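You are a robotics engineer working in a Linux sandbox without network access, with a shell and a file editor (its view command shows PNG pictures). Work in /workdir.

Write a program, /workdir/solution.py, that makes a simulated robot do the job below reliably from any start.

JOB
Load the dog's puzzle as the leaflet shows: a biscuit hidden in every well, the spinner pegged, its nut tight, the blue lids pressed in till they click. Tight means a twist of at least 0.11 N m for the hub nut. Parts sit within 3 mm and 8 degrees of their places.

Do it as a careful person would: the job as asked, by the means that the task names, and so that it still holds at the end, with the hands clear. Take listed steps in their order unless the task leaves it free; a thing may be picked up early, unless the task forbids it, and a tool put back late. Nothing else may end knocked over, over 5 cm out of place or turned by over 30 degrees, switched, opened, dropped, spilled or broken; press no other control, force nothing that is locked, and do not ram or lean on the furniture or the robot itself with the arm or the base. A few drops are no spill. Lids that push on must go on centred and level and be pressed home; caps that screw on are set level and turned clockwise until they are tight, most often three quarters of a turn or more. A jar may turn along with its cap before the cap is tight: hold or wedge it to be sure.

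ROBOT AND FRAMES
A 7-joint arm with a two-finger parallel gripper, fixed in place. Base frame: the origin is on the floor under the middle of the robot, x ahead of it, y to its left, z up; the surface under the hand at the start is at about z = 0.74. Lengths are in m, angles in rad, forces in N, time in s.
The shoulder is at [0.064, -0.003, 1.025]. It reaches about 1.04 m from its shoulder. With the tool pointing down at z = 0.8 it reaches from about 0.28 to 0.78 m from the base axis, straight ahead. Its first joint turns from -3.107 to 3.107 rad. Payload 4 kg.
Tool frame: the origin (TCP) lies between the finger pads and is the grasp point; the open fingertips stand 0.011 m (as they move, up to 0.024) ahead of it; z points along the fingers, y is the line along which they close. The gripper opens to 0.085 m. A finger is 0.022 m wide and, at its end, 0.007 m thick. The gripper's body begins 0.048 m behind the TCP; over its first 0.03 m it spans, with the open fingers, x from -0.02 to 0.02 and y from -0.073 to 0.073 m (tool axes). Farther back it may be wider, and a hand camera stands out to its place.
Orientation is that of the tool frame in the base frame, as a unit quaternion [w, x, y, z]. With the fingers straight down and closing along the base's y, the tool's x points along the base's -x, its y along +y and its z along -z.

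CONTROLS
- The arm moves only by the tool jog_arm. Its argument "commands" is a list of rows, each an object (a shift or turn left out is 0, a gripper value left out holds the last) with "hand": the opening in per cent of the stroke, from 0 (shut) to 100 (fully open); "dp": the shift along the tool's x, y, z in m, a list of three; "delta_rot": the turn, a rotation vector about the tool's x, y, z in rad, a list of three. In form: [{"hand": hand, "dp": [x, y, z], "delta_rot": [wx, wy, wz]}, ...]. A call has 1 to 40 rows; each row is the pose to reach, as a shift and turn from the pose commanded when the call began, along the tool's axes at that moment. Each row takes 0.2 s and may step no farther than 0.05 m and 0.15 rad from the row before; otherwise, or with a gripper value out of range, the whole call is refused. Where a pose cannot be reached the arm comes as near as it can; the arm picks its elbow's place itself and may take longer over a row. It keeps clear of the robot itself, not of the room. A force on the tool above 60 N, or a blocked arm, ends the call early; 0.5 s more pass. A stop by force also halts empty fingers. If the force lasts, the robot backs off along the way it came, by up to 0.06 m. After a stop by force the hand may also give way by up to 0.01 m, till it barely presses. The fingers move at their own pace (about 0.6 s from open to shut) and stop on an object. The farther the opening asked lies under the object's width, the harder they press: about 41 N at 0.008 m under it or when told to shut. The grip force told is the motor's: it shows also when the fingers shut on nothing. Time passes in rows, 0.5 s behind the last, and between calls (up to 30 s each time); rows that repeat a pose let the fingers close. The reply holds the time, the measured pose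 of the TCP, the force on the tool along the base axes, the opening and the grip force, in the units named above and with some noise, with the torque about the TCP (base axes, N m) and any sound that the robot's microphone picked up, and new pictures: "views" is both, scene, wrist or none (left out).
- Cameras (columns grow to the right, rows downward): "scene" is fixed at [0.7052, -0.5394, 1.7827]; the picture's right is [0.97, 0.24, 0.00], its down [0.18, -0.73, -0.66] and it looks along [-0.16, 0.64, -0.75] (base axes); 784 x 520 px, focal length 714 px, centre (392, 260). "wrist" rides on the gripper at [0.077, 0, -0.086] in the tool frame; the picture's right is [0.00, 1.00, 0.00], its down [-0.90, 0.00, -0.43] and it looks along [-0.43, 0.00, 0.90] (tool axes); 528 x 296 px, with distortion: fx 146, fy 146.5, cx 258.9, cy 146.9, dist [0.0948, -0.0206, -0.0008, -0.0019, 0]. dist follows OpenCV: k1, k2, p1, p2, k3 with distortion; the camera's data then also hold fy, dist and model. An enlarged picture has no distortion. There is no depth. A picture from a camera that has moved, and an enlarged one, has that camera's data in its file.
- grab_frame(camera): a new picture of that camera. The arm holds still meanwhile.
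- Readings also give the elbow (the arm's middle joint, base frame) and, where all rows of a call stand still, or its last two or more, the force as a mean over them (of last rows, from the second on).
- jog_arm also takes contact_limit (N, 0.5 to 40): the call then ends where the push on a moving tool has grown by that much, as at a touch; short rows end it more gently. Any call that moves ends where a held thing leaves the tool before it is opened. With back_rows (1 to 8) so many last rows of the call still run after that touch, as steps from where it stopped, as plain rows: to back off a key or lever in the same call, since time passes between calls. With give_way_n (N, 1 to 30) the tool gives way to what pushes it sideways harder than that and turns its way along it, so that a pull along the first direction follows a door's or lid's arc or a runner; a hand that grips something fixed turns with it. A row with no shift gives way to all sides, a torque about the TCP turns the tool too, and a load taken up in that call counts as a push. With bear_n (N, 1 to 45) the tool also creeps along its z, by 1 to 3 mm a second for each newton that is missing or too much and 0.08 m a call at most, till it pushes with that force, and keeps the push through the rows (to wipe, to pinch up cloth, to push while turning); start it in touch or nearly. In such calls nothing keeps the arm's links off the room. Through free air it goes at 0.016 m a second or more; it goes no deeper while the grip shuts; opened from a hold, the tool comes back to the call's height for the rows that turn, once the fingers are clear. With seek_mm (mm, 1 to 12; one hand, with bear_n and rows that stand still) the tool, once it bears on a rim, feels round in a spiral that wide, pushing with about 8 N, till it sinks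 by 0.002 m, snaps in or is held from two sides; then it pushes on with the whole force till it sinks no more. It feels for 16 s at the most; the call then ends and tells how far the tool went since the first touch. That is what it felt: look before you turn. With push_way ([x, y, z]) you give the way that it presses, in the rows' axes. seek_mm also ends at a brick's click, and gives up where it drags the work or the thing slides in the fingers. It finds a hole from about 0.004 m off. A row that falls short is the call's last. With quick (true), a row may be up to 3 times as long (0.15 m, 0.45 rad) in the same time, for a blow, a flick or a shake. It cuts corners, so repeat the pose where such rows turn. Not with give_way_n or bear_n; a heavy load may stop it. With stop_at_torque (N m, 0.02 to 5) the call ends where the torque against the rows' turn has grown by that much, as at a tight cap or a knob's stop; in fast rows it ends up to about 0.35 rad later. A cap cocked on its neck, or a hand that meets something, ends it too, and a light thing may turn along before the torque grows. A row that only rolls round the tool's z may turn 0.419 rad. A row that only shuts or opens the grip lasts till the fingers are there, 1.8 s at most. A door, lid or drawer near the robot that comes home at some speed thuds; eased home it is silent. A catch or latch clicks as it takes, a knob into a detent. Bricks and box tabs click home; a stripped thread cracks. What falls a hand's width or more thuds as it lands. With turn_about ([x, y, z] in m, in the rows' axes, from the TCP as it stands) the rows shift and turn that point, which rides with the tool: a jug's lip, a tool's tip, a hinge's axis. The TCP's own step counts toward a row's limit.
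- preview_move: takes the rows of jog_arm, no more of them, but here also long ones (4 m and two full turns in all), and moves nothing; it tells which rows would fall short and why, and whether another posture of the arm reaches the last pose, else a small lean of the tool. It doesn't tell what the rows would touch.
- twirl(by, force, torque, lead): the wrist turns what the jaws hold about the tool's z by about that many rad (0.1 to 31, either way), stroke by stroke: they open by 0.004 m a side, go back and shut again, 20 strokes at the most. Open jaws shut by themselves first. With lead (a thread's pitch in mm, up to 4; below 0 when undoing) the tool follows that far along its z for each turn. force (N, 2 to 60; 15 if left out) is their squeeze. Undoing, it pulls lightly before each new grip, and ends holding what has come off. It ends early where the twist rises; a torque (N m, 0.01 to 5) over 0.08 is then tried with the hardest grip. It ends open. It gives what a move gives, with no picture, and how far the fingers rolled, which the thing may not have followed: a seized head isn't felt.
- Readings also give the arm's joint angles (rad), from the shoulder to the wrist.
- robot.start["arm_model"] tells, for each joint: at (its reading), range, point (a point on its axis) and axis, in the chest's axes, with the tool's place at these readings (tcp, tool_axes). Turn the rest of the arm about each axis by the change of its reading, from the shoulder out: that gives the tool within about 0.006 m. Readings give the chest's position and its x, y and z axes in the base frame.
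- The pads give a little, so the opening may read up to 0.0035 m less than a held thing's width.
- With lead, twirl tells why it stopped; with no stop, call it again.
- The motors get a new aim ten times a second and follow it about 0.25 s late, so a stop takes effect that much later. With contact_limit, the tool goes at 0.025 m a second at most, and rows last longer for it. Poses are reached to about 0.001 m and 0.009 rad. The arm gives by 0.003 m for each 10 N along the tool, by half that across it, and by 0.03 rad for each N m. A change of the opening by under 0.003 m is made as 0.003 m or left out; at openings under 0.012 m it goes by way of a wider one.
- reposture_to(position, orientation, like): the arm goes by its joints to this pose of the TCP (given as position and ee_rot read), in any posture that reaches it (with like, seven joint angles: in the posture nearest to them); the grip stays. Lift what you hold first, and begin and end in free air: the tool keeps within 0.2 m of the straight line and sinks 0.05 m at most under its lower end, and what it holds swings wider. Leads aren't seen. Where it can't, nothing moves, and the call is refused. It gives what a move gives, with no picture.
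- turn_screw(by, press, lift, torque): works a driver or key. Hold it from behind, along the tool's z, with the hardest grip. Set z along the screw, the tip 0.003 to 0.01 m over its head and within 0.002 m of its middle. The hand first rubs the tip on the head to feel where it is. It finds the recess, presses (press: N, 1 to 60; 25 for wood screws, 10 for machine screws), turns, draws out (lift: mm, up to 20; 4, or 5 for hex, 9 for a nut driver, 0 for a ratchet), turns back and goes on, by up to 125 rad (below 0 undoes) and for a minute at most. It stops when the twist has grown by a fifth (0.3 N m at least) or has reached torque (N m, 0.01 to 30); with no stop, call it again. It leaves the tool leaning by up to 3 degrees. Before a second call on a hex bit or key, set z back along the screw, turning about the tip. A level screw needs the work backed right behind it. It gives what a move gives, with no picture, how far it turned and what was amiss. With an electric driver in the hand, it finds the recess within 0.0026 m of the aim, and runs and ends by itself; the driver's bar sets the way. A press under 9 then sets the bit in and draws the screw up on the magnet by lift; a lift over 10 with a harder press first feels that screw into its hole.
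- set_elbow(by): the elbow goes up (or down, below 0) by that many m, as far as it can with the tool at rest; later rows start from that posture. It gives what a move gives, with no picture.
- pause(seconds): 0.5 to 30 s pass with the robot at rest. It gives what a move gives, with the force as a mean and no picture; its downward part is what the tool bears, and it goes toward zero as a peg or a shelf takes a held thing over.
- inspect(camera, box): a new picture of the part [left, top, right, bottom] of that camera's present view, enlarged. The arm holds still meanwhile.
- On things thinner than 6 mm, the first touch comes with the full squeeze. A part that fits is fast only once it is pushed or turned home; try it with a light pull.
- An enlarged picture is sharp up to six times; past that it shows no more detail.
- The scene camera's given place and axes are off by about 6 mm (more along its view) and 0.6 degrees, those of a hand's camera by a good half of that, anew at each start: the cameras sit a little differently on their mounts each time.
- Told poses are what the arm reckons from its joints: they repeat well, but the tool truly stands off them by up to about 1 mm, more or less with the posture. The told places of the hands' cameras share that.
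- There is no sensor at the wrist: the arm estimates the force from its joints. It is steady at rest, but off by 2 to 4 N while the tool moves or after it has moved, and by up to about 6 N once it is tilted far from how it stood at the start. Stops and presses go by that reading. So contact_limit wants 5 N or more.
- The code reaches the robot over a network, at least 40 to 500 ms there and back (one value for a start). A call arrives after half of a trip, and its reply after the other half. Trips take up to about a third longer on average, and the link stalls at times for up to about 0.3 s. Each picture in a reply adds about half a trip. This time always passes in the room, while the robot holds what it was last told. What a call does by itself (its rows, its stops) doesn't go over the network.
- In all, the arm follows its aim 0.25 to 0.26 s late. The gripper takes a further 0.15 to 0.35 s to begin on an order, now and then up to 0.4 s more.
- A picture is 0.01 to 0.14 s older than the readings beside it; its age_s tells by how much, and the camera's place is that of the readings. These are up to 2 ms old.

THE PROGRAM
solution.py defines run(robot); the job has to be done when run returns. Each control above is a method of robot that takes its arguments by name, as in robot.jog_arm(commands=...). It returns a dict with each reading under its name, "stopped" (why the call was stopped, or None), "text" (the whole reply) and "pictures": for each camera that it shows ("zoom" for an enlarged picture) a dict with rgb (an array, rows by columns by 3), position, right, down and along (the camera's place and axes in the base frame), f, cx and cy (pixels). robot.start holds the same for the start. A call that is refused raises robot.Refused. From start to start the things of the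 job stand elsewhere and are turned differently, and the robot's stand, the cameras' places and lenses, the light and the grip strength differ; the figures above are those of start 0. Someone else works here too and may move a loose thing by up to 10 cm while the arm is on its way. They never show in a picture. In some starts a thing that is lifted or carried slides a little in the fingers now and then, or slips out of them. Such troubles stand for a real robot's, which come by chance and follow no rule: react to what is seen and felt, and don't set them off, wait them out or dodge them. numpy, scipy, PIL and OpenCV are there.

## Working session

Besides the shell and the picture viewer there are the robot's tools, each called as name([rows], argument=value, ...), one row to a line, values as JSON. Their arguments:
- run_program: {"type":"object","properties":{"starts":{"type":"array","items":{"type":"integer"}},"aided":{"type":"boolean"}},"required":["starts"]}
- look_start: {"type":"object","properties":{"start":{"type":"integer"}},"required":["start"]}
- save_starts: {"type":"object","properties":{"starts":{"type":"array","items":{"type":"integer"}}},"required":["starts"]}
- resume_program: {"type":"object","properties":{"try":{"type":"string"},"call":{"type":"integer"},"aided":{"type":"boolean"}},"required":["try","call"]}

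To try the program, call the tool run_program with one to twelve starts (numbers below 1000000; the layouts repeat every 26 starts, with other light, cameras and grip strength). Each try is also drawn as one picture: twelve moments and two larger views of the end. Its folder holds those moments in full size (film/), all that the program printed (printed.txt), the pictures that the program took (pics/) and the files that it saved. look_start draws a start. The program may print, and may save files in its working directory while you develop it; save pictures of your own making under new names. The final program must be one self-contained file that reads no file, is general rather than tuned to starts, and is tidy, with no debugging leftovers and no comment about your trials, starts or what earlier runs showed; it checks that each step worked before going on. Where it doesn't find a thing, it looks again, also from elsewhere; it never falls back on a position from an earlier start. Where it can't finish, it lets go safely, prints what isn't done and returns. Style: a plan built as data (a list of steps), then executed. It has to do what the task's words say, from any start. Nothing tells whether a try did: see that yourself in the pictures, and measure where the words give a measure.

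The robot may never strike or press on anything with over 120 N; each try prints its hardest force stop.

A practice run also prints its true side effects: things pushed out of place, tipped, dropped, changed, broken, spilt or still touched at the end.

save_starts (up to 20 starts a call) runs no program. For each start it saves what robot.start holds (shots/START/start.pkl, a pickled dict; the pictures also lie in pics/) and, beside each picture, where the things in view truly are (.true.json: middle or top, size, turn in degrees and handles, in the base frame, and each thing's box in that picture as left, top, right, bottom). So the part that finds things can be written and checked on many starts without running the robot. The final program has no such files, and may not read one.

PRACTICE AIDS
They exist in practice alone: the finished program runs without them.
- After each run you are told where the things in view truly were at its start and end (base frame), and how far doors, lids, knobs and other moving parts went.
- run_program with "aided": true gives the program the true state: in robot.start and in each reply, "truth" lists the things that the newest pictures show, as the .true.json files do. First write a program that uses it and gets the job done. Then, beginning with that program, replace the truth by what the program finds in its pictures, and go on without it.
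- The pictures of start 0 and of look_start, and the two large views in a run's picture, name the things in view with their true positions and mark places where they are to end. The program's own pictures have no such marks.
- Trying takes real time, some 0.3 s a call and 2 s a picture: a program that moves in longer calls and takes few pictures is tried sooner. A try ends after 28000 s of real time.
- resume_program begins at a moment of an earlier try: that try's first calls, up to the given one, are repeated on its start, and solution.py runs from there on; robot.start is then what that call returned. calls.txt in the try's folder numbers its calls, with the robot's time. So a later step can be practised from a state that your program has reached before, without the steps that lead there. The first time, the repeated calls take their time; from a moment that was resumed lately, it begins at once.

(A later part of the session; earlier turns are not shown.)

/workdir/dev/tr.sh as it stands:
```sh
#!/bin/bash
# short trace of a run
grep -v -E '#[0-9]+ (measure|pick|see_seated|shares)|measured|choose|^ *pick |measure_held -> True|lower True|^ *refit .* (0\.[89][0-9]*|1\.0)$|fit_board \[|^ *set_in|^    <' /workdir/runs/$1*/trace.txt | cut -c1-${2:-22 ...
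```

run_program(starts=[15], aided=true)

```text
start 15: the program ran to its end; ended at 2001 s after 1045 calls; force stops 0; side effects: none; picture: runs/015_start15/film.png
truly, at the start (base frame, m): dog puzzle board middle [0.496, 0.377, 0.774], turned -46.0 degrees; dog biscuit middle [0.3, 0.435, 0.747], turned 131.0 degrees; dog biscuit middle [0.285, 0.562, 0.753], turned -32.0 degrees; dog biscuit middle [0.211, 0.307, 0.747], turned -122.0 degrees; dog biscuit middle [0.28, 0.227, 0.747], turned 148.0 degrees; dog biscuit middle [0.093, 0.536, 0.747], turned 158.0 degrees; dog biscuit middle [0.357, 0.625, 0.747], turned 147.0 degrees; dog biscuit middle [0.123, 0.418, 0.747], turned -116.0 degrees; spinner lid middle [0.704, 0.196, 0.752], turned -123.0 degrees; lock peg middle [0.577, 0.174, 0.761], turned -96.0 degrees; square slider middle [0.533, 0.115, 0.755], turned -58.0 degrees; square slider middle [0.301, 0.305, 0.755], turned 144.0 degrees; hub nut middle [0.402, 0.284, 0.748], turned -106.0 degrees; pop lid middle [0.435, 0.082, 0.755], turned 15.0 degrees; pop lid middle [0.474, 0.205, 0.755], turned 65.0 degrees; pop lid middle [0.62, 0.059, 0.755], turned 33.0 degrees
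truly, at the end (base frame, m): dog puzzle board middle [0.498, 0.378, 0.774], turned -47.0 degrees; dog biscuit middle [0.545, 0.268, 0.756], turned 127.0 degrees; spinner lid middle [0.448, 0.43, 0.787], turned -47.0 degrees; lock peg middle [0.42, 0.404, 0.779], turned -63.0 degrees; square slider middle [0.598, 0.329, 0.782], turned -48.0 degrees; square slider middle [0.545, 0.387, 0.782], turned 134.0 degrees; hub nut middle [0.449, 0.43, 0.808], turned 96.0 degrees; pop lid middle [0.533, 0.098, 0.756], turned 14.0 degrees; pop lid middle [0.481, 0.337, 0.782], turned 78.0 degrees; pop lid middle [0.513, 0.303, 0.782], turned 26.0 degrees; green jar lid middle [0.636, -0.043, 0.754], turned 45.0 degrees; glass weight middle [0.714, 0.028, 0.754], turned -45.0 degrees
pped
PRINT press blue lid 3 in: no blue lid is to be had
PRINT press blue lid 3 in: no blue lid is to be had
PRINT press blue lid 3 in: no blue lid is to be had
PRINT press blue lid 3 in: no blue lid is to be had
PRINT press blue lid 3 in: no blue lid is to be had
PRINT Not done: press blue lid 3 in
```

```bash
cd /workdir; dev/tr.sh 015 300 | head -150
```

```text
find_board t=0 call=0
calibrate t=5 call=3
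board [496.9 376.2 773. ] [  0.    0.  -46.5] mount [-3.4  1.8 -4.5] [-0.  -0.1 -0.1]
map_obstacles t=37 call=21
    slabs [('[529.7 520.3 739.3] [  -0.   -0. -132.]', 0.23, 61), ('[168.1 641.4 739.3] [  0.   0. -45.]', 0.47, 90)] jars [[0.842 0.046 0.036 0.86 ]
 [0.776 0.115 0.036 0.86 ]]
survey t=58 call=30
place biscuit@(-107, 0) t=76 call=48
  held [ 0.1  0.4 27.4] [ 0.2  0.1 60. ] gap 0.0239 lean 0.0
  see_seated -> <biscuit [-107.3    0.3  -15.7] [-0.4 -0.5 -0. ] 0.94>
place biscuit@(-37, 0) t=122 call=70
  held [ 0.5  0.4 26.7] [ 0.3 -0.1 79.8] gap 0.0231 lean 0.0
  see_seated -> <biscuit [-37.    0.4 -15.8] [-0.3 -0.3  0. ] 1.00>
place spinner@(-72, 0) t=160 call=92
  held [-0.   0.1 36.5] [  0.2  -0.  123.9] gap 0.0292 lean 0.0
    peck [0. 0.] True [-71.4   0.1  23. ] [-0.1 -0.1  0.1] F [1.9 0.3 1.2]
      ! 117 jog_arm {'bear_n': 10} F [2.5, -0.1, 0.8] gap 0.0292 [-71.7   0.1  15.9] [-0.1 -0.1  0.1] 
      ! 118 jog_arm {'bear_n': 10} F [2.3, -0.3, 0.8] gap 0.0292 [-72.1  -0.2   7.8] [-0.1 -0.1  0.1] 
      ! 119 jog_arm {'bear_n': 10} F [2.3, -0.9, 0.1] gap 0.0292 [-72.3   0.4   1. ] [-0.1 -0.1  0.1] 
  see_seated -> <spinner [-72.3  -0.5  -0.7] [-0.1  0.6  1.3] 0.98>
line_up spinner@(-72, 0) t=209 call=125
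  see_seated -> <spinner [-71.6  -0.4  -0.6] [-0.4  0.2  0.3] 0.98>
place peg@(-72, -38) t=231 call=138
  held [ 0.2  0.3 53.3] [ 0.2  0.1 20.1] gap 0.0208 lean 0.0
    peck [0. 0.] False [-72.2 -37.9   8.3] [-0.   0.1 79.8] F [ 1.1 -0.8  5.6]
    peck [-0.37  0.34] False [-72.8 -37.    9.3] [ 0.1 -0.1 79.8] F [2.5 0.3 6.2]
    peck [ 0.06 -0.7 ] True [-72.1 -39.5   5.9] [-0.   0.1 79.8] F [3.4 0.9 0.7]
      ! 177 jog_arm {'bear_n': 10} F [4.1, 0.3, 1.2] gap 0.0208 [-71.9 -39.   -5.2] [-0.  -0.1 79.8] 
      ! 178 jog_arm {'bear_n': 10} F [3.4, -0.5, 2.1] gap 0.0208 [-72.2 -39.  -12. ] [-0.  -0.1 79.8] 
      ! 179 jog_arm {'bear_n': 10} F [3.1, -0.9, 5.4] gap 0.0208 [-72.3 -38.6 -16.7] [ 0.1 -0.  79.8] 
  see_seated -> <peg [-72.5 -37.9 -15.4] [ 0.2 -0.  -0. ] 0.94>
screw_on nut@(-72, 0) t=289 call=182
    refit [ 0.3 -0.5  0.1] [-0.  -0.  -1.1] 0.63
  held [-0.4  0.4 28.8] [-0.1 -0.1 30.3] gap 0.03 lean 0.0
      refit [0.4 0.  0.5] [ 0.2 -0.6  0.4] 0.72
      refit [0.7 0.2 0.8] [ 0.6 -1.9  1.2] 0.74
      refit [ 0.6 -0.1  0.7] [  0.3  -1.8 -21.5] 0.73
      refit [ 0.7 -0.2  0.8] [ 0.  -2.2 14.5] 0.74
      refit [ -1.2  -0.3 -10.9] [ 21.5 -27.4   4.7] 0.41
      refit [ 0.2 -0.9 -9.1] [ -5.3 -34.8 -12.4] 0.48
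      refit [ 6.7 -1.7  3.6] [-0.5 -6.1 12.7] 0.52
      refit [-3.8 -2.4  1.5] [-4.3  7.6  0.7] 0.75
      refit [1.  0.7 4.8] [ 2.1  2.1 12.8] 0.48
      refit [-1.6  0.7  3.1] [2.3 4.5 6.8] 0.5
      refit [0.6 0.1 5.7] [ 0.6 -1.5  0.8] 0.73
      refit [ 0.3 -0.2  5.3] [ -0.4  -1.5 -19.5] 0.71
      refit [ 2.2 -0.2  7.1] [ 0.9 -5.   6.9] 0.55
      refit [4.4 2.4 5.9] [  6.1 -10.7   0.9] 0.73
      refit [2.4 1.4 1.8] [ 14.7 -26.1 -17. ] 0.57
      refit [ 1.8 -0.7 -0.8] [-25.2 -23.6   1.2] 0.39
      refit [-1.4  6.9  3.7] [ 19.3  10.5 -16.5] 0.28
      refit [10.3  7.4 22. ] [33.5 33.4  7.9] 0.43
      refit [13.  -3.7 18.6] [ -2.6  17.9 -10.9] 0.34
    peck [0. 0.] True [-72.6   0.8  33. ] [-0.   0.1 60. ] F [ 2.2 -0.5  0.8]
  ! 207 twirl {'by': 12, 'force': 20, 'torque': 0.18, 'lead': 1.0} F [1.6, -2.0, 2.2] gap 0.0447 [-72.9   1.4  29.8] [  0.1  -0.5 -87. ] fingers rolled: 12.008 | strokes: 5
  ! 208 twirl {'by': 12, 'force': 20, 'torque': 0.18, 'lead': 1.0} F [2.4, -0.1, 1.5] gap 0.0447 [-72.8   1.3  29.1] [ -0.1  -0.2 -54.9] fingers rolled: 12.008 | strokes: 5
  ! 209 twirl {'by': 12, 'force': 20, 'torque': 0.18, 'lead': 1.0} F [2.2, -0.5, 0.8] gap 0.0447 [-72.6   1.   27.9] [  0.2  -0.6 -22.4] fingers rolled: 12.008 | strokes: 5
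  ! 210 twirl {'by': 12, 'force': 20, 'torque': 0.18, 'lead': 1.0} F [1.9, -0.9, 1.4] gap 0.0447 [-72.4   1.   27.8] [ -0.7  -0.7 -39.1] fingers rolled: 4.224 | strokes: 4 | stopped: the twist at the wrist rose to the torque asked for
    refit [1.8 0.7 1.4] [ 0.1  0.1 -4. ] 0.22
    refit [ 0.6 -0.  -1.3] [-0.   0.1  1.9] 0.32
    refit [ 1.9 -0.4  1. ] [ 0.1  0.1 -4.6] 0.36
    refit [ 0.2 -0.1  1.8] [ 0.   0.  19.4] 0.71
    refit [ 0.1 -0.1  1.9] [ 0.   0.  -1.1] 0.73
    refit [ 0.1 -0.2  1.6] [  0.   -0.  -19.6] 0.53
  see_seated -> <nut [-71.8  -0.1  26.9] [ 0.   0.  21.8] 0.73>
place biscuit@(25.5, 40) t=531 call=217
  held [-0.2  0.4 27.9] [ 0.  -0.2 50.1] gap 0.0235 lean 0.0
  see_seated -> <biscuit [ 25.4  40.2 -23.8] [-0.6 -0.1  0. ] 0.81>
place biscuit@(104.5, 40) t=568 call=238
  held [ 0.3  0.5 26.9] [-0.2 -0.  69.9] gap 0.0231 lean 0.0
    measure_held -> False
  see_seated -> <biscuit [104.9  41.5 -24.5] [-0.5  0.1  0. ] 0.94>
place slider@(26.0, 40) t=607 call=263
  held [ 0.2  0.7 38.9] [ 0.  -0.1 -2.7] gap 0.0176 lean 0.0
    peck [0. 0.] False [25.7 40.2 -1.3] [ 0.  -0.1 90.2] F [ 1.1 -0.8  4.7]
    peck [-0.37  0.34] False [25.9 40.9 -1.1] [ 0.1 -0.1 90.2] F [1.2 0.  5. ]
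    peck [ 0.06 -0.7 ] False [25.9 40.3 -1.1] [ 0.  -0.1 90.2] F [ 1.5 -0.9  4.1]
    peck [0.53 0.69] False [26.1 41.2 -1.2] [ 0.1 -0.1 90.2] F [ 0.8 -0.7  4. ]
    peck [-0.98 -0.17] False [25.1 40.5 -1.2] [ 0.1 -0.1 90.2] F [ 1.  -0.7  4.3]
    peck [ 0.94 -0.6 ] True [26.6 39.7 -1.7] [ 0.  -0.1 90.2] F [ 0.4 -0.9  1.9]
      ! 322 jog_arm {'bear_n': 10} F [-2.1, -2.6, 8.4] gap 0.0176 [26.6 39.6 -1.9] [ 0.1 -0.3 90.1] 
      ! 323 jog_arm {'bear_n': 10} F [-4.0, -3.0, 9.1] gap 0.0176 [26.2 39.1 -2.6] [ 0.1 -0.2 90.1] 
      ! 324 jog_arm {'bear_n': 10} F [-0.8, -1.9, 10.2] gap 0.0176 [25.4 39.7 -9.3] [ 0.3 -0.1 90.2] 
    refit [ 2.  -0.  -0.9] [-0.  -0.2 -0.8] 0.1
    refit [0.6 1.3 0.4] [ 0.2 -0.1 21.2] 0.78
  see_seated -> <slider [24.8 40.8 -7.7] [ 0.1 -0.2  1.4] 0.93>
place slider@(104.0, 40) t=691 call=327
  held [ 0.6  0.5 39.8] [  0.    0.1 -12.3] gap 0.0172 lean 0.0
      refit [-1.6  0.  -3.3] [-0.2  1.4  2.9] 0.72
      refit [-2.1  0.2 -3.7] [-0.5  2.2  2.2] 0.74
      refit [-1.8  1.4 -1.8] [  8.4  10.2 -22.2] 0.54
      refit [-1.4 -0.4 -0.8] [1.5 2.8 5.4] 0.15
      refit [-0.5  2.1 -5. ] [-0.5 -0.1 23.2] 0.75
      refit [ 5. -1. -2.] [-2.6  0.  -0.8] 0.69
      refit [3.  1.3 3.5] [ 3.4  0.3 -2. ] 0.21
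      refit [ 2.1  0.8 -0. ] [  0.7  -2.5 -12.9] 0.1
      refit [ 3.1 -1.9 -0.5] [-3.   1.9  8.6] 0.39
      refit [-10.3   1.8  -2.5] [ 1.9 13.   2.8] 0.74
      refit [-8.5  5.3 -1.7] [  5.   13.6 -19.8] 0.69
      refit [ 2.4 -3.4  3. ] [-4.3 -2.1 -8.1] 0.26
      refit [-1.9 10.6 -3.1] [12.1 -0.2 23.4] 0.72
      refit [-3.5  0.7 -1.3] [ 0.4  0.3 -0.2] 0.72
      refit [-2.6  1.9  0.5] [  5.9   9.4 -21.3] 0.74
      refit [1.6 3.7 0.9] [ 2.2 -1.7 -1.4] 0.07
      refit [-0.5  2.  -0.3] [-1.1  0.6 22.8] 0.69
      refit [ 4.2 -0.4  0.7] [3.6 1.3 0.8] 0.72
      refit [ 2.8  2.5 -1.5] [ 2.9 -4.  -2.8] 0.22
      refit [ 0.8 -0.9 -0.1] [ -1.9  -2.1 -15.8] 0.08
      refit [ 2.  -1.8 -0.5] [-0.5 -0.9 12.2] 0.37
      refit [-9.9  2.1 -0.3] [0.6 7.6 0.2] 0.68
      refit [-0.  -3.4  5.7] [-9.1  2.2 11.4] 0.25
      refit [ 1.1 -5.7  7.9] [-8.6  2.4 -3.6] 0.2
      refit [-0.9  9.8  1.3] [11.  -1.3 20.5] 0.64
    measure_held -> False
    measure_held -> False
    peck [0. 0.] True [104.2  40.4  -2.1] [  -0.1    0.  -179.9] F [ 1.6 -0.5  3.5]
      ! 358 jog_arm {'bear_n': 10} F [0.2, -2.7, 8.9] gap 0.0172 [104.1  40.5  -2.2] [  -0.3    0.4 -179.9] 
      ! 359 jog_arm {'bear_n': 10} F [-0.1, -1.4, 9.0] gap 0.0172 [104.2  41.   -2.3] [  -0.2    0.3 -179.9] 
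      ! 360 jog_arm {'bear_n': 10} F [0.9, -0.8, 8.8] gap 0.0172 [104.4  41.3  -2.8] [  -0.     0.6 -179.9] 
      ! 361 jog_arm {'bear_n': 10} F [0.3, -2.5, 9.1] gap 0.0172 [104.3  41.3  -3.1] [  -0.2    0.3 -179.9] 
      ! 362 jog_arm {'bear_n': 10} F [0.9, -1.2, 8.5] gap 0.0172 [104.3  41.2  -3.3] [  -0.2    0.7 -179.9] 
      ! 363 jog_arm {'bear_n': 10} F [0.0, -2.1, 9.4] gap 0.0172 [104.3  41.1  -3.5] [  -0.2    0.3 -179.9] 
      ! 364 jog_arm {'bear_n': 10} F [1.4, -1.3, 8.6] gap 0.0172 [104.3  41.3  -3.8] [  -0.2    0.7 -179.9] 
      ! 365 jog_arm {'bear_n': 10} F [1.4, -1.6, 8.5] gap 0.0172 [104.2  41.4  -3.7] [  -0.2    0.7 -179.9] 
      ! 366 jog_arm {'bear_n': 10} F [0.9, -2.1, 9.9] gap 0.0172 [104.2  41.4  -3.8] [  -0.2    0.7 -179.9] 
      ! 367 jog_arm {'bear_n': 10} F [1.2, -2.1, 9.8] gap 0.0172 [104.3  41.4  -3.9] [  -0.2    0.7 -179.9] 
    measure_held -> False
    peck [0. 0.] True [103.9  40.1  -2.3] [  -0.3    0.3 -179.9] F [ 2.3 -0.4  1.4]
      ! 383 jog_arm {'bear_n': 10} F [-1.1, -2.6, 10.3] gap 0.0172 [104.   40.5  -2.6] [  -0.4    0.8 -179.8] 
      ! 384 jog_arm {'bear_n': 10} F [-0.9, -2.6, 10.1] gap 0.0172 [104.5  40.6  -2.6] [  -0.     0.3 -179.9] 
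      ! 385 jog_arm {'bear_n': 10} F [0.4, -1.6, 9.7] gap 0.0172 [104.4  40.7  -2.7] [  -0.1    0.6 -179.9] 
      ! 386 jog_arm {'bear_n': 10} F [0.5, -1.6, 9.5] gap 0.0172 [104.4  40.9  -2.8] [   0.     0.7 -179.9] 
      ! 387 jog_arm {'bear_n': 10} F [0.4, -1.3, 9.5] gap 0.0172 [104.5  41.   -2.9] [   0.     0.7 -179.9] 
      ! 388 jog_arm {'bear_n': 10} F [0.6, -1.4, 9.6] gap 0.0172 [104.5  41.   -3. ] [   0.     0.7 -179.9] 
      ! 389 jog_arm {'bear_n': 10} F [0.2, -1.4, 10.0] gap 0.0172 [104.4  40.9  -3.1] [   0.1    0.5 -179.9] 
      ! 390 jog_arm {'bear_n': 10} F [0.3, -1.5, 9.8] gap 0.0172 [104.5  41.1  -3.5] [   0.     0.7 -179.9] 
      ! 391 jog_arm {'bear_n': 10} F [0.5, -1.4, 10.0] gap 0.0172 [104.5  41.2  -3.6] [   0.     0.7 -179.9] 
      ! 392 jog_arm {'bear_n': 10} F [0.6, -1.4, 10.1] gap 0.0172 [104.5  41.2  -3.6] [   0.     0.7 -179.9] 
    measure_held -> False
    peck [0. 0.] True [103.3  40.1  -2.3] [  -0.3    0.4 -179.8] F [2.1 0.9 1.3]
      ! 408 jog_arm {'bear_n': 10} F [-0.9, -1.5, 9.4] gap 0.0172 [103.5  40.2  -2.6] [  -0.5    0.8 -179.7] 
      ! 409 jog_arm {'bear_n': 10} F [-1.3, -1.8, 10.3] gap 0.0172 [103.7  40.4  -2.7] [  -0.3    0.3 -179.7] 
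      ! 410 jog_arm {'bear_n': 10} F [-1.4, -1.4, 10.0] gap 0.0172 [104.   40.7  -3. ] [  -0.1    0.4 -179.7] 
      ! 411 jog_arm {'bear_n': 10} F [0.1, -0.6, 9.1] gap 0.0172 [104.   40.9  -3.2] [  -0.2    0.6 -179.7] 
      ! 412 jog_arm {'bear_n': 10} F [-0.1, -1.0, 9.6] gap 0.0172 [104.1  40.9  -3.2] [  -0.2    0.6 -179.7] 
      ! 413 jog_arm {'bear_n': 10} F [0.2, -1.1, 9.8] gap 0.0172 [104.1  41.   -3.3] [  -0.2    0.6 -179.7] 
      ! 414 jog_arm {'bear_n': 10} F [0.5, -1.2, 9.7] gap 0.0172 [104.1  41.2  -3.4] [  -0.2    0.6 -179.7] 
      ! 415 jog_arm {'bear_n': 10} F [0.5, -1.2, 9.3] gap 0.0172 [104.1  41.2  -3.4] [  -0.2    0.6 -179.7] 
      ! 416 jog_arm {'bear_n': 10} F [0.3, -1.3, 9.3] gap 0.0172 [104.2  41.2  -3.5] [  -0.2    0.6 -179.7] 
      ! 417 jog_arm {'bear_n': 10} F [0.4, -1.5, 9.0] gap 0.0172 [103.8  41.3  -3.4] [  -0.2    0.6 -179.7] 
```

```bash
cd /workdir && wc -l src/* && cat src/10_base.py src/20_shapes.py
```

```text
   80 src/10_base.py
  159 src/20_shapes.py
  271 src/30_vision.py
   94 src/35_find.py
   93 src/36_room.py
  125 src/40_arm.py
  188 src/45_plan.py
  375 src/50_job.py
   53 src/60_run.py
 1438 total
"""Loads the dog's puzzle as its leaflet shows.

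The job is the list of steps that make_plan() builds. Every part is found in pictures, measured from close by with a
fit of its outline, gripped, measured again in the fingers, set into its seat by touch and checked there.
Lengths are in m and angles in rad; a pose is a 4 x 4 matrix.
"""
from dataclasses import dataclass
from functools import partial
from itertools import combinations

import cv2
import numpy as np
from numpy.linalg import inv, norm
from scipy import ndimage
from scipy.sparse.csgraph import dijkstra
from scipy.spatial.transform import Rotation

MM = 0.001
UP = np.array([0.0, 0.0, 1.0])


class Trouble(Exception):
    """A step did not work out."""


# ---------------------------------------------------------------------------------------------------------- poses

def pose(place=(0, 0, 0), turn=(0, 0, 0)):
    result = np.eye(4)
    result[:3, :3] = cv2.Rodrigues(np.array(turn, float))[0]
    result[:3, 3] = place
    return result


def spin(angle):
    return pose(turn=(0, 0, angle))


def pitch(angle):
    return pose(turn=(0, angle, 0))


def shifted(frame, by):
    return pose(by) @ frame


def apply(frame, points):
    return np.asarray(points) @ frame[:3, :3].T + frame[:3, 3]


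def turn_of(frame):
    return Rotation.from_matrix(frame[:3, :3]).as_rotvec()


def yaw_of(frame):
    return np.arctan2(frame[1, 0] - frame[0, 1], frame[0, 0] + frame[1, 1])


def tilt_of(frame):
    return np.arccos(np.clip(frame[2, 2], -1, 1))


def apart(a, b):
    """The distance of two poses as seen from above."""
    return norm(a[:2, 3] - b[:2, 3])


def heading(angle):
    return np.array([np.cos(angle), np.sin(angle), 0.0])


def wrap(angle, period=2 * np.pi):
    return (angle + period / 2) % period - period / 2


def tool_pose(place, yaw, lean=0.0):
    """Fingers down with the camera's side towards yaw, then leant about the line along which they close."""
    return pose(place, (0, 0, yaw)) @ pose(turn=(np.pi, 0, 0)) @ pitch(lean)


# --------------------------------------------------------------------------------------------------------- shapes

def lathe(*profile):
    """The corners of a convex turned piece, from (radius, height) pairs in mm."""
    angles = np.arange(48) * np.pi / 24
    return np.vstack([np.c_[r * np.cos(angles), r * np.sin(angles), np.full(48, z)] for r, z in profile]) * MM


def prism(sides, *profile):
    """The corners of a prism with blunt edges, from (flat's distance, corner's distance, height) in mm."""
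    corners = []
    for flat, corner, z in profile:
        half = min(np.arccos(flat / corner), np.pi / sides)
        corners += [corner * heading(2 * np.pi * k / sides + side * half) + z * UP
                    for k in range(sides) for side in (-1, 1)]
    return np.array(corners) * MM


def block(x, y, z):
    return np.array([[a, b, c] for a in x for b in y for c in z])


def circle(x, y, z, radius):
    """Points on a rim given in mm, each with the direction away from its middle."""
    outward = np.array([heading(a) for a in np.linspace(0, 2 * np.pi, int(16 + 1.5 * radius), endpoint=False)])
    return np.c_[(np.array([x, y, z]) + radius * outward) * MM, outward]


def rectangle(x, y, half_x, half_y, way):
    """Points on a rectangle given in mm, each with the direction out of it (way 1) or into it (way -1)."""
    rows = []
    for side in (-1, 1):
        rows += [[(x + t) * MM, (y + side * half_y) * MM, 0, 0, side * way, 0] for t in np.arange(3 - half_x, half_x - 2, 5)]
        rows += [[(x + side * half_x) * MM, (y + t) * MM, 0, side * way, 0, 0] for t in np.arange(3 - half_y, half_y - 2, 5)]
    return np.array(rows)


@dataclass(frozen=True, eq=False)
class Kind:
    """A kind of part. Its frame lies in the middle of its underside, z up."""
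    name: str
    solids: tuple           # convex pieces, the body first
    radius: float
    height: float
    tint: tuple             # weights of log red, green and blue whose sum is higher on the part than round it
    contrast: float         # by how much at least
    face: float             # the height of what shows most of it from above
    waist: float            # the height at which it is gripped
    width: float            # its width there
    grip_floor: float       # the fingertips stay above this height
    tilts: tuple            # at which it can lie, other than upright
    sides: int = 0          # how many turns of it look alike; 0 for a round part
    rims: tuple = ()        # rims that show in its top


KNOB = (lathe((7.6, 11), (7.6, 17)), lathe((7.6, 17), (8.8, 24), (8.8, 29), (7, 31)))
BISCUIT = Kind(
    'biscuit', (lathe((10.3, 0), (11.9, 2), (11.9, 13), (10.3, 15)),), 12 * MM, 15 * MM,
    tint=(0.4, 0.4, 0.2), contrast=0.02, face=15 * MM, waist=7.5 * MM, width=24 * MM, grip_floor=3.5 * MM,
    tilts=(0.45, 1.57), rims=(circle(0, 0, 15, 10.4),))
SPINNER = Kind(
    'spinner', (lathe((55.8, 0), (55.8, 9.2), (55, 10)), lathe((15, 10), (15, 25))), 56 * MM, 25 * MM,
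    tint=(-1, 1, 0), contrast=0.15, face=10 * MM, waist=18 * MM, width=30 * MM, grip_floor=12.5 * MM,
    tilts=(), sides=1, rims=(circle(0, -38, 9.7, 7.3), circle(0, 35, 9.7, 13.1), circle(0, 0, 25, 5.4)))
PEG = Kind(
    'peg', (lathe((6, 0), (6.8, 1), (6.8, 26.5)), lathe((10.4, 26.3), (10.4, 42.3), (9.7, 43))), 10.5 * MM, 43 * MM,
    tint=(1, -1, 0), contrast=0.1, face=38 * MM, waist=34 * MM, width=21 * MM, grip_floor=29 * MM, tilts=(1.5,))
NUT = Kind(
    'nut', (lathe((7.3, 0), (7.3, 5.3)), prism(6, (13.6, 14.8, 5.3), (13.6, 14.8, 15.5), (12.3, 13.3, 16.9))),
    15 * MM, 17 * MM, tint=(-1.5, 0, 0.7), contrast=0.1, face=15 * MM, waist=10.5 * MM, width=28.5 * MM,
    grip_floor=5 * MM, tilts=(0.7, 1.57), sides=6)
SLIDER = Kind(
    'slider', (prism(4, (19.8, 27.1, 0), (19.8, 27.1, 10.5), (19, 26.1, 11.3)),) + KNOB, 27 * MM, 31 * MM,
    tint=(0, 1, -1), contrast=0.1, face=11 * MM, waist=25 * MM, width=17.6 * MM, grip_floor=15 * MM,
    tilts=(1.57, 2.1), sides=4)
LID = Kind(
    'blue lid', (lathe((18.75, 0), (18.75, 10.6), (18, 11.4)),) + KNOB, 19 * MM, 31 * MM,
    tint=(-1, 0, 1), contrast=0.2, face=11 * MM, waist=25 * MM, width=17.6 * MM, grip_floor=15 * MM, tilts=(1.57, 2.06))
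KINDS = (SPINNER, SLIDER, LID, PEG, NUT, BISCUIT)

# The board's frame lies in the middle of its top, x along it towards the lids' end. Its layout is in mm.
BOARD_HALF = np.array([140, 78]) * MM
BOARD_THICKNESS = 33.7 * MM
STUD = (-72, 0)
PEG_HOLE = (-72, -38)
SPINNER_WELLS = ((-107, 0), (-37, 0))
TRACK_WELLS = ((25.5, 40), (104.5, 40))
LID_WELLS = ((18, -40), (65, -40), (112, -40))
STUD_SOLID = lathe((5, 0), (5, 25), (3, 35)) + np.array([*STUD, 0]) * MM
BOARD_EDGES = np.vstack(
    [rectangle(0, 0, 140.1, 78.1, -1), rectangle(65, 40, 59.9, 20.4, 1), circle(*PEG_HOLE, 0, 7.3)]
    + [circle(*well, 0, 14.3) for well in SPINNER_WELLS]
    + [circle(*well, -8, 14.3) for well in TRACK_WELLS + LID_WELLS]
    + [circle(*well, 0, 19.4) for well in LID_WELLS])


def board_solid(board):
    return apply(board, block((-BOARD_HALF[0], BOARD_HALF[0]), (-BOARD_HALF[1], BOARD_HALF[1]), (-BOARD_THICKNESS, 0)))


@dataclass(eq=False)
class Part:
    kind: Kind
    pose: np.ndarray
    share: float = 1.0      # of its edges that were found where they belong

    def solids(self):
        return [apply(self.pose, solid) for solid in self.kind.solids]

    def middle(self):
        return apply(self.pose, UP * self.kind.height / 2)

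    def bottom(self):
        return np.vstack(self.solids())[:, 2].min()

    def moved(self, by):
        return Part(self.kind, by @ self.pose, self.share)

    def upright(self):
        return tilt_of(self.pose) < 0.13

    def surroundings(self, margin=12 * MM):
        half = np.array([-1, 1]) * (self.kind.radius + margin)
        return self.middle() + block(half, half, np.array([-0.5, 0.5]) * self.kind.height)


def fingertip(gap):
    """How far the fingertips stand ahead of the TCP at this opening."""
    return np.sqrt(0.0572 ** 2 - (gap / 2 - 0.0049) ** 2) - 0.0327


def hand_solids(gap):
    """The pieces of the hand that its own camera sees, in the tool's frame."""
    tip, inner = fingertip(gap), gap / 2
    pieces = [block((-0.022, 0.03), (-0.04, 0.04), (-0.06, -0.048))]
    for side in (-1, 1):
        pad = block((-0.0115, 0.0115), side * np.array([inner, inner + 0.008]), (tip - 0.04, tip))
        link = block((-0.014, 0.014), side * np.array([inner + 0.005, inner + 0.016]), (tip - 0.045, tip - 0.013))
        knuckle = np.vstack([block((-0.02, 0.02), side * np.array([inner, inner + 0.03]), [tip - 0.04]),
                             block((-0.02, 0.02), side * np.array([0.008, 0.075]), [-0.06])])
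        pieces += [pad, link, knuckle]
    return pieces


def hand_balls(gap):
    """Balls (x, y, z, radius) that cover the hand and the wrist, in the tool's frame."""
    tip, inner = fingertip(gap), gap / 2
    balls = [(0, 0, -0.068, 0.03), (0.085, 0, -0.1, 0.027), (0.055, 0, -0.115, 0.022), (-0.047, 0, -0.108, 0.025),
             (0, 0, -0.3095, 0.065)]
    balls += [(0, 0, -z, 0.048) for z in np.arange(0.115, 0.3, 0.03)]
    for side in (-1, 1):
        for x in (-0.007, 0, 0.007):
            balls += [(x, side * (inner + 0.0035), tip - back, 0.004) for back in (0.004, 0.011)]
            balls += [(x, side * (inner + 0.008), tip - back, 0.008) for back in (0.021, 0.032)]
        balls += [(0, side * (inner + 0.016), tip - 0.046, 0.018), (0, side * (0.036 + inner / 2), -0.045, 0.019),
                  (0, side * 0.054, -0.068, 0.021), (0.06, side * 0.028, -0.15, 0.025)]
    return np.array(balls)
```

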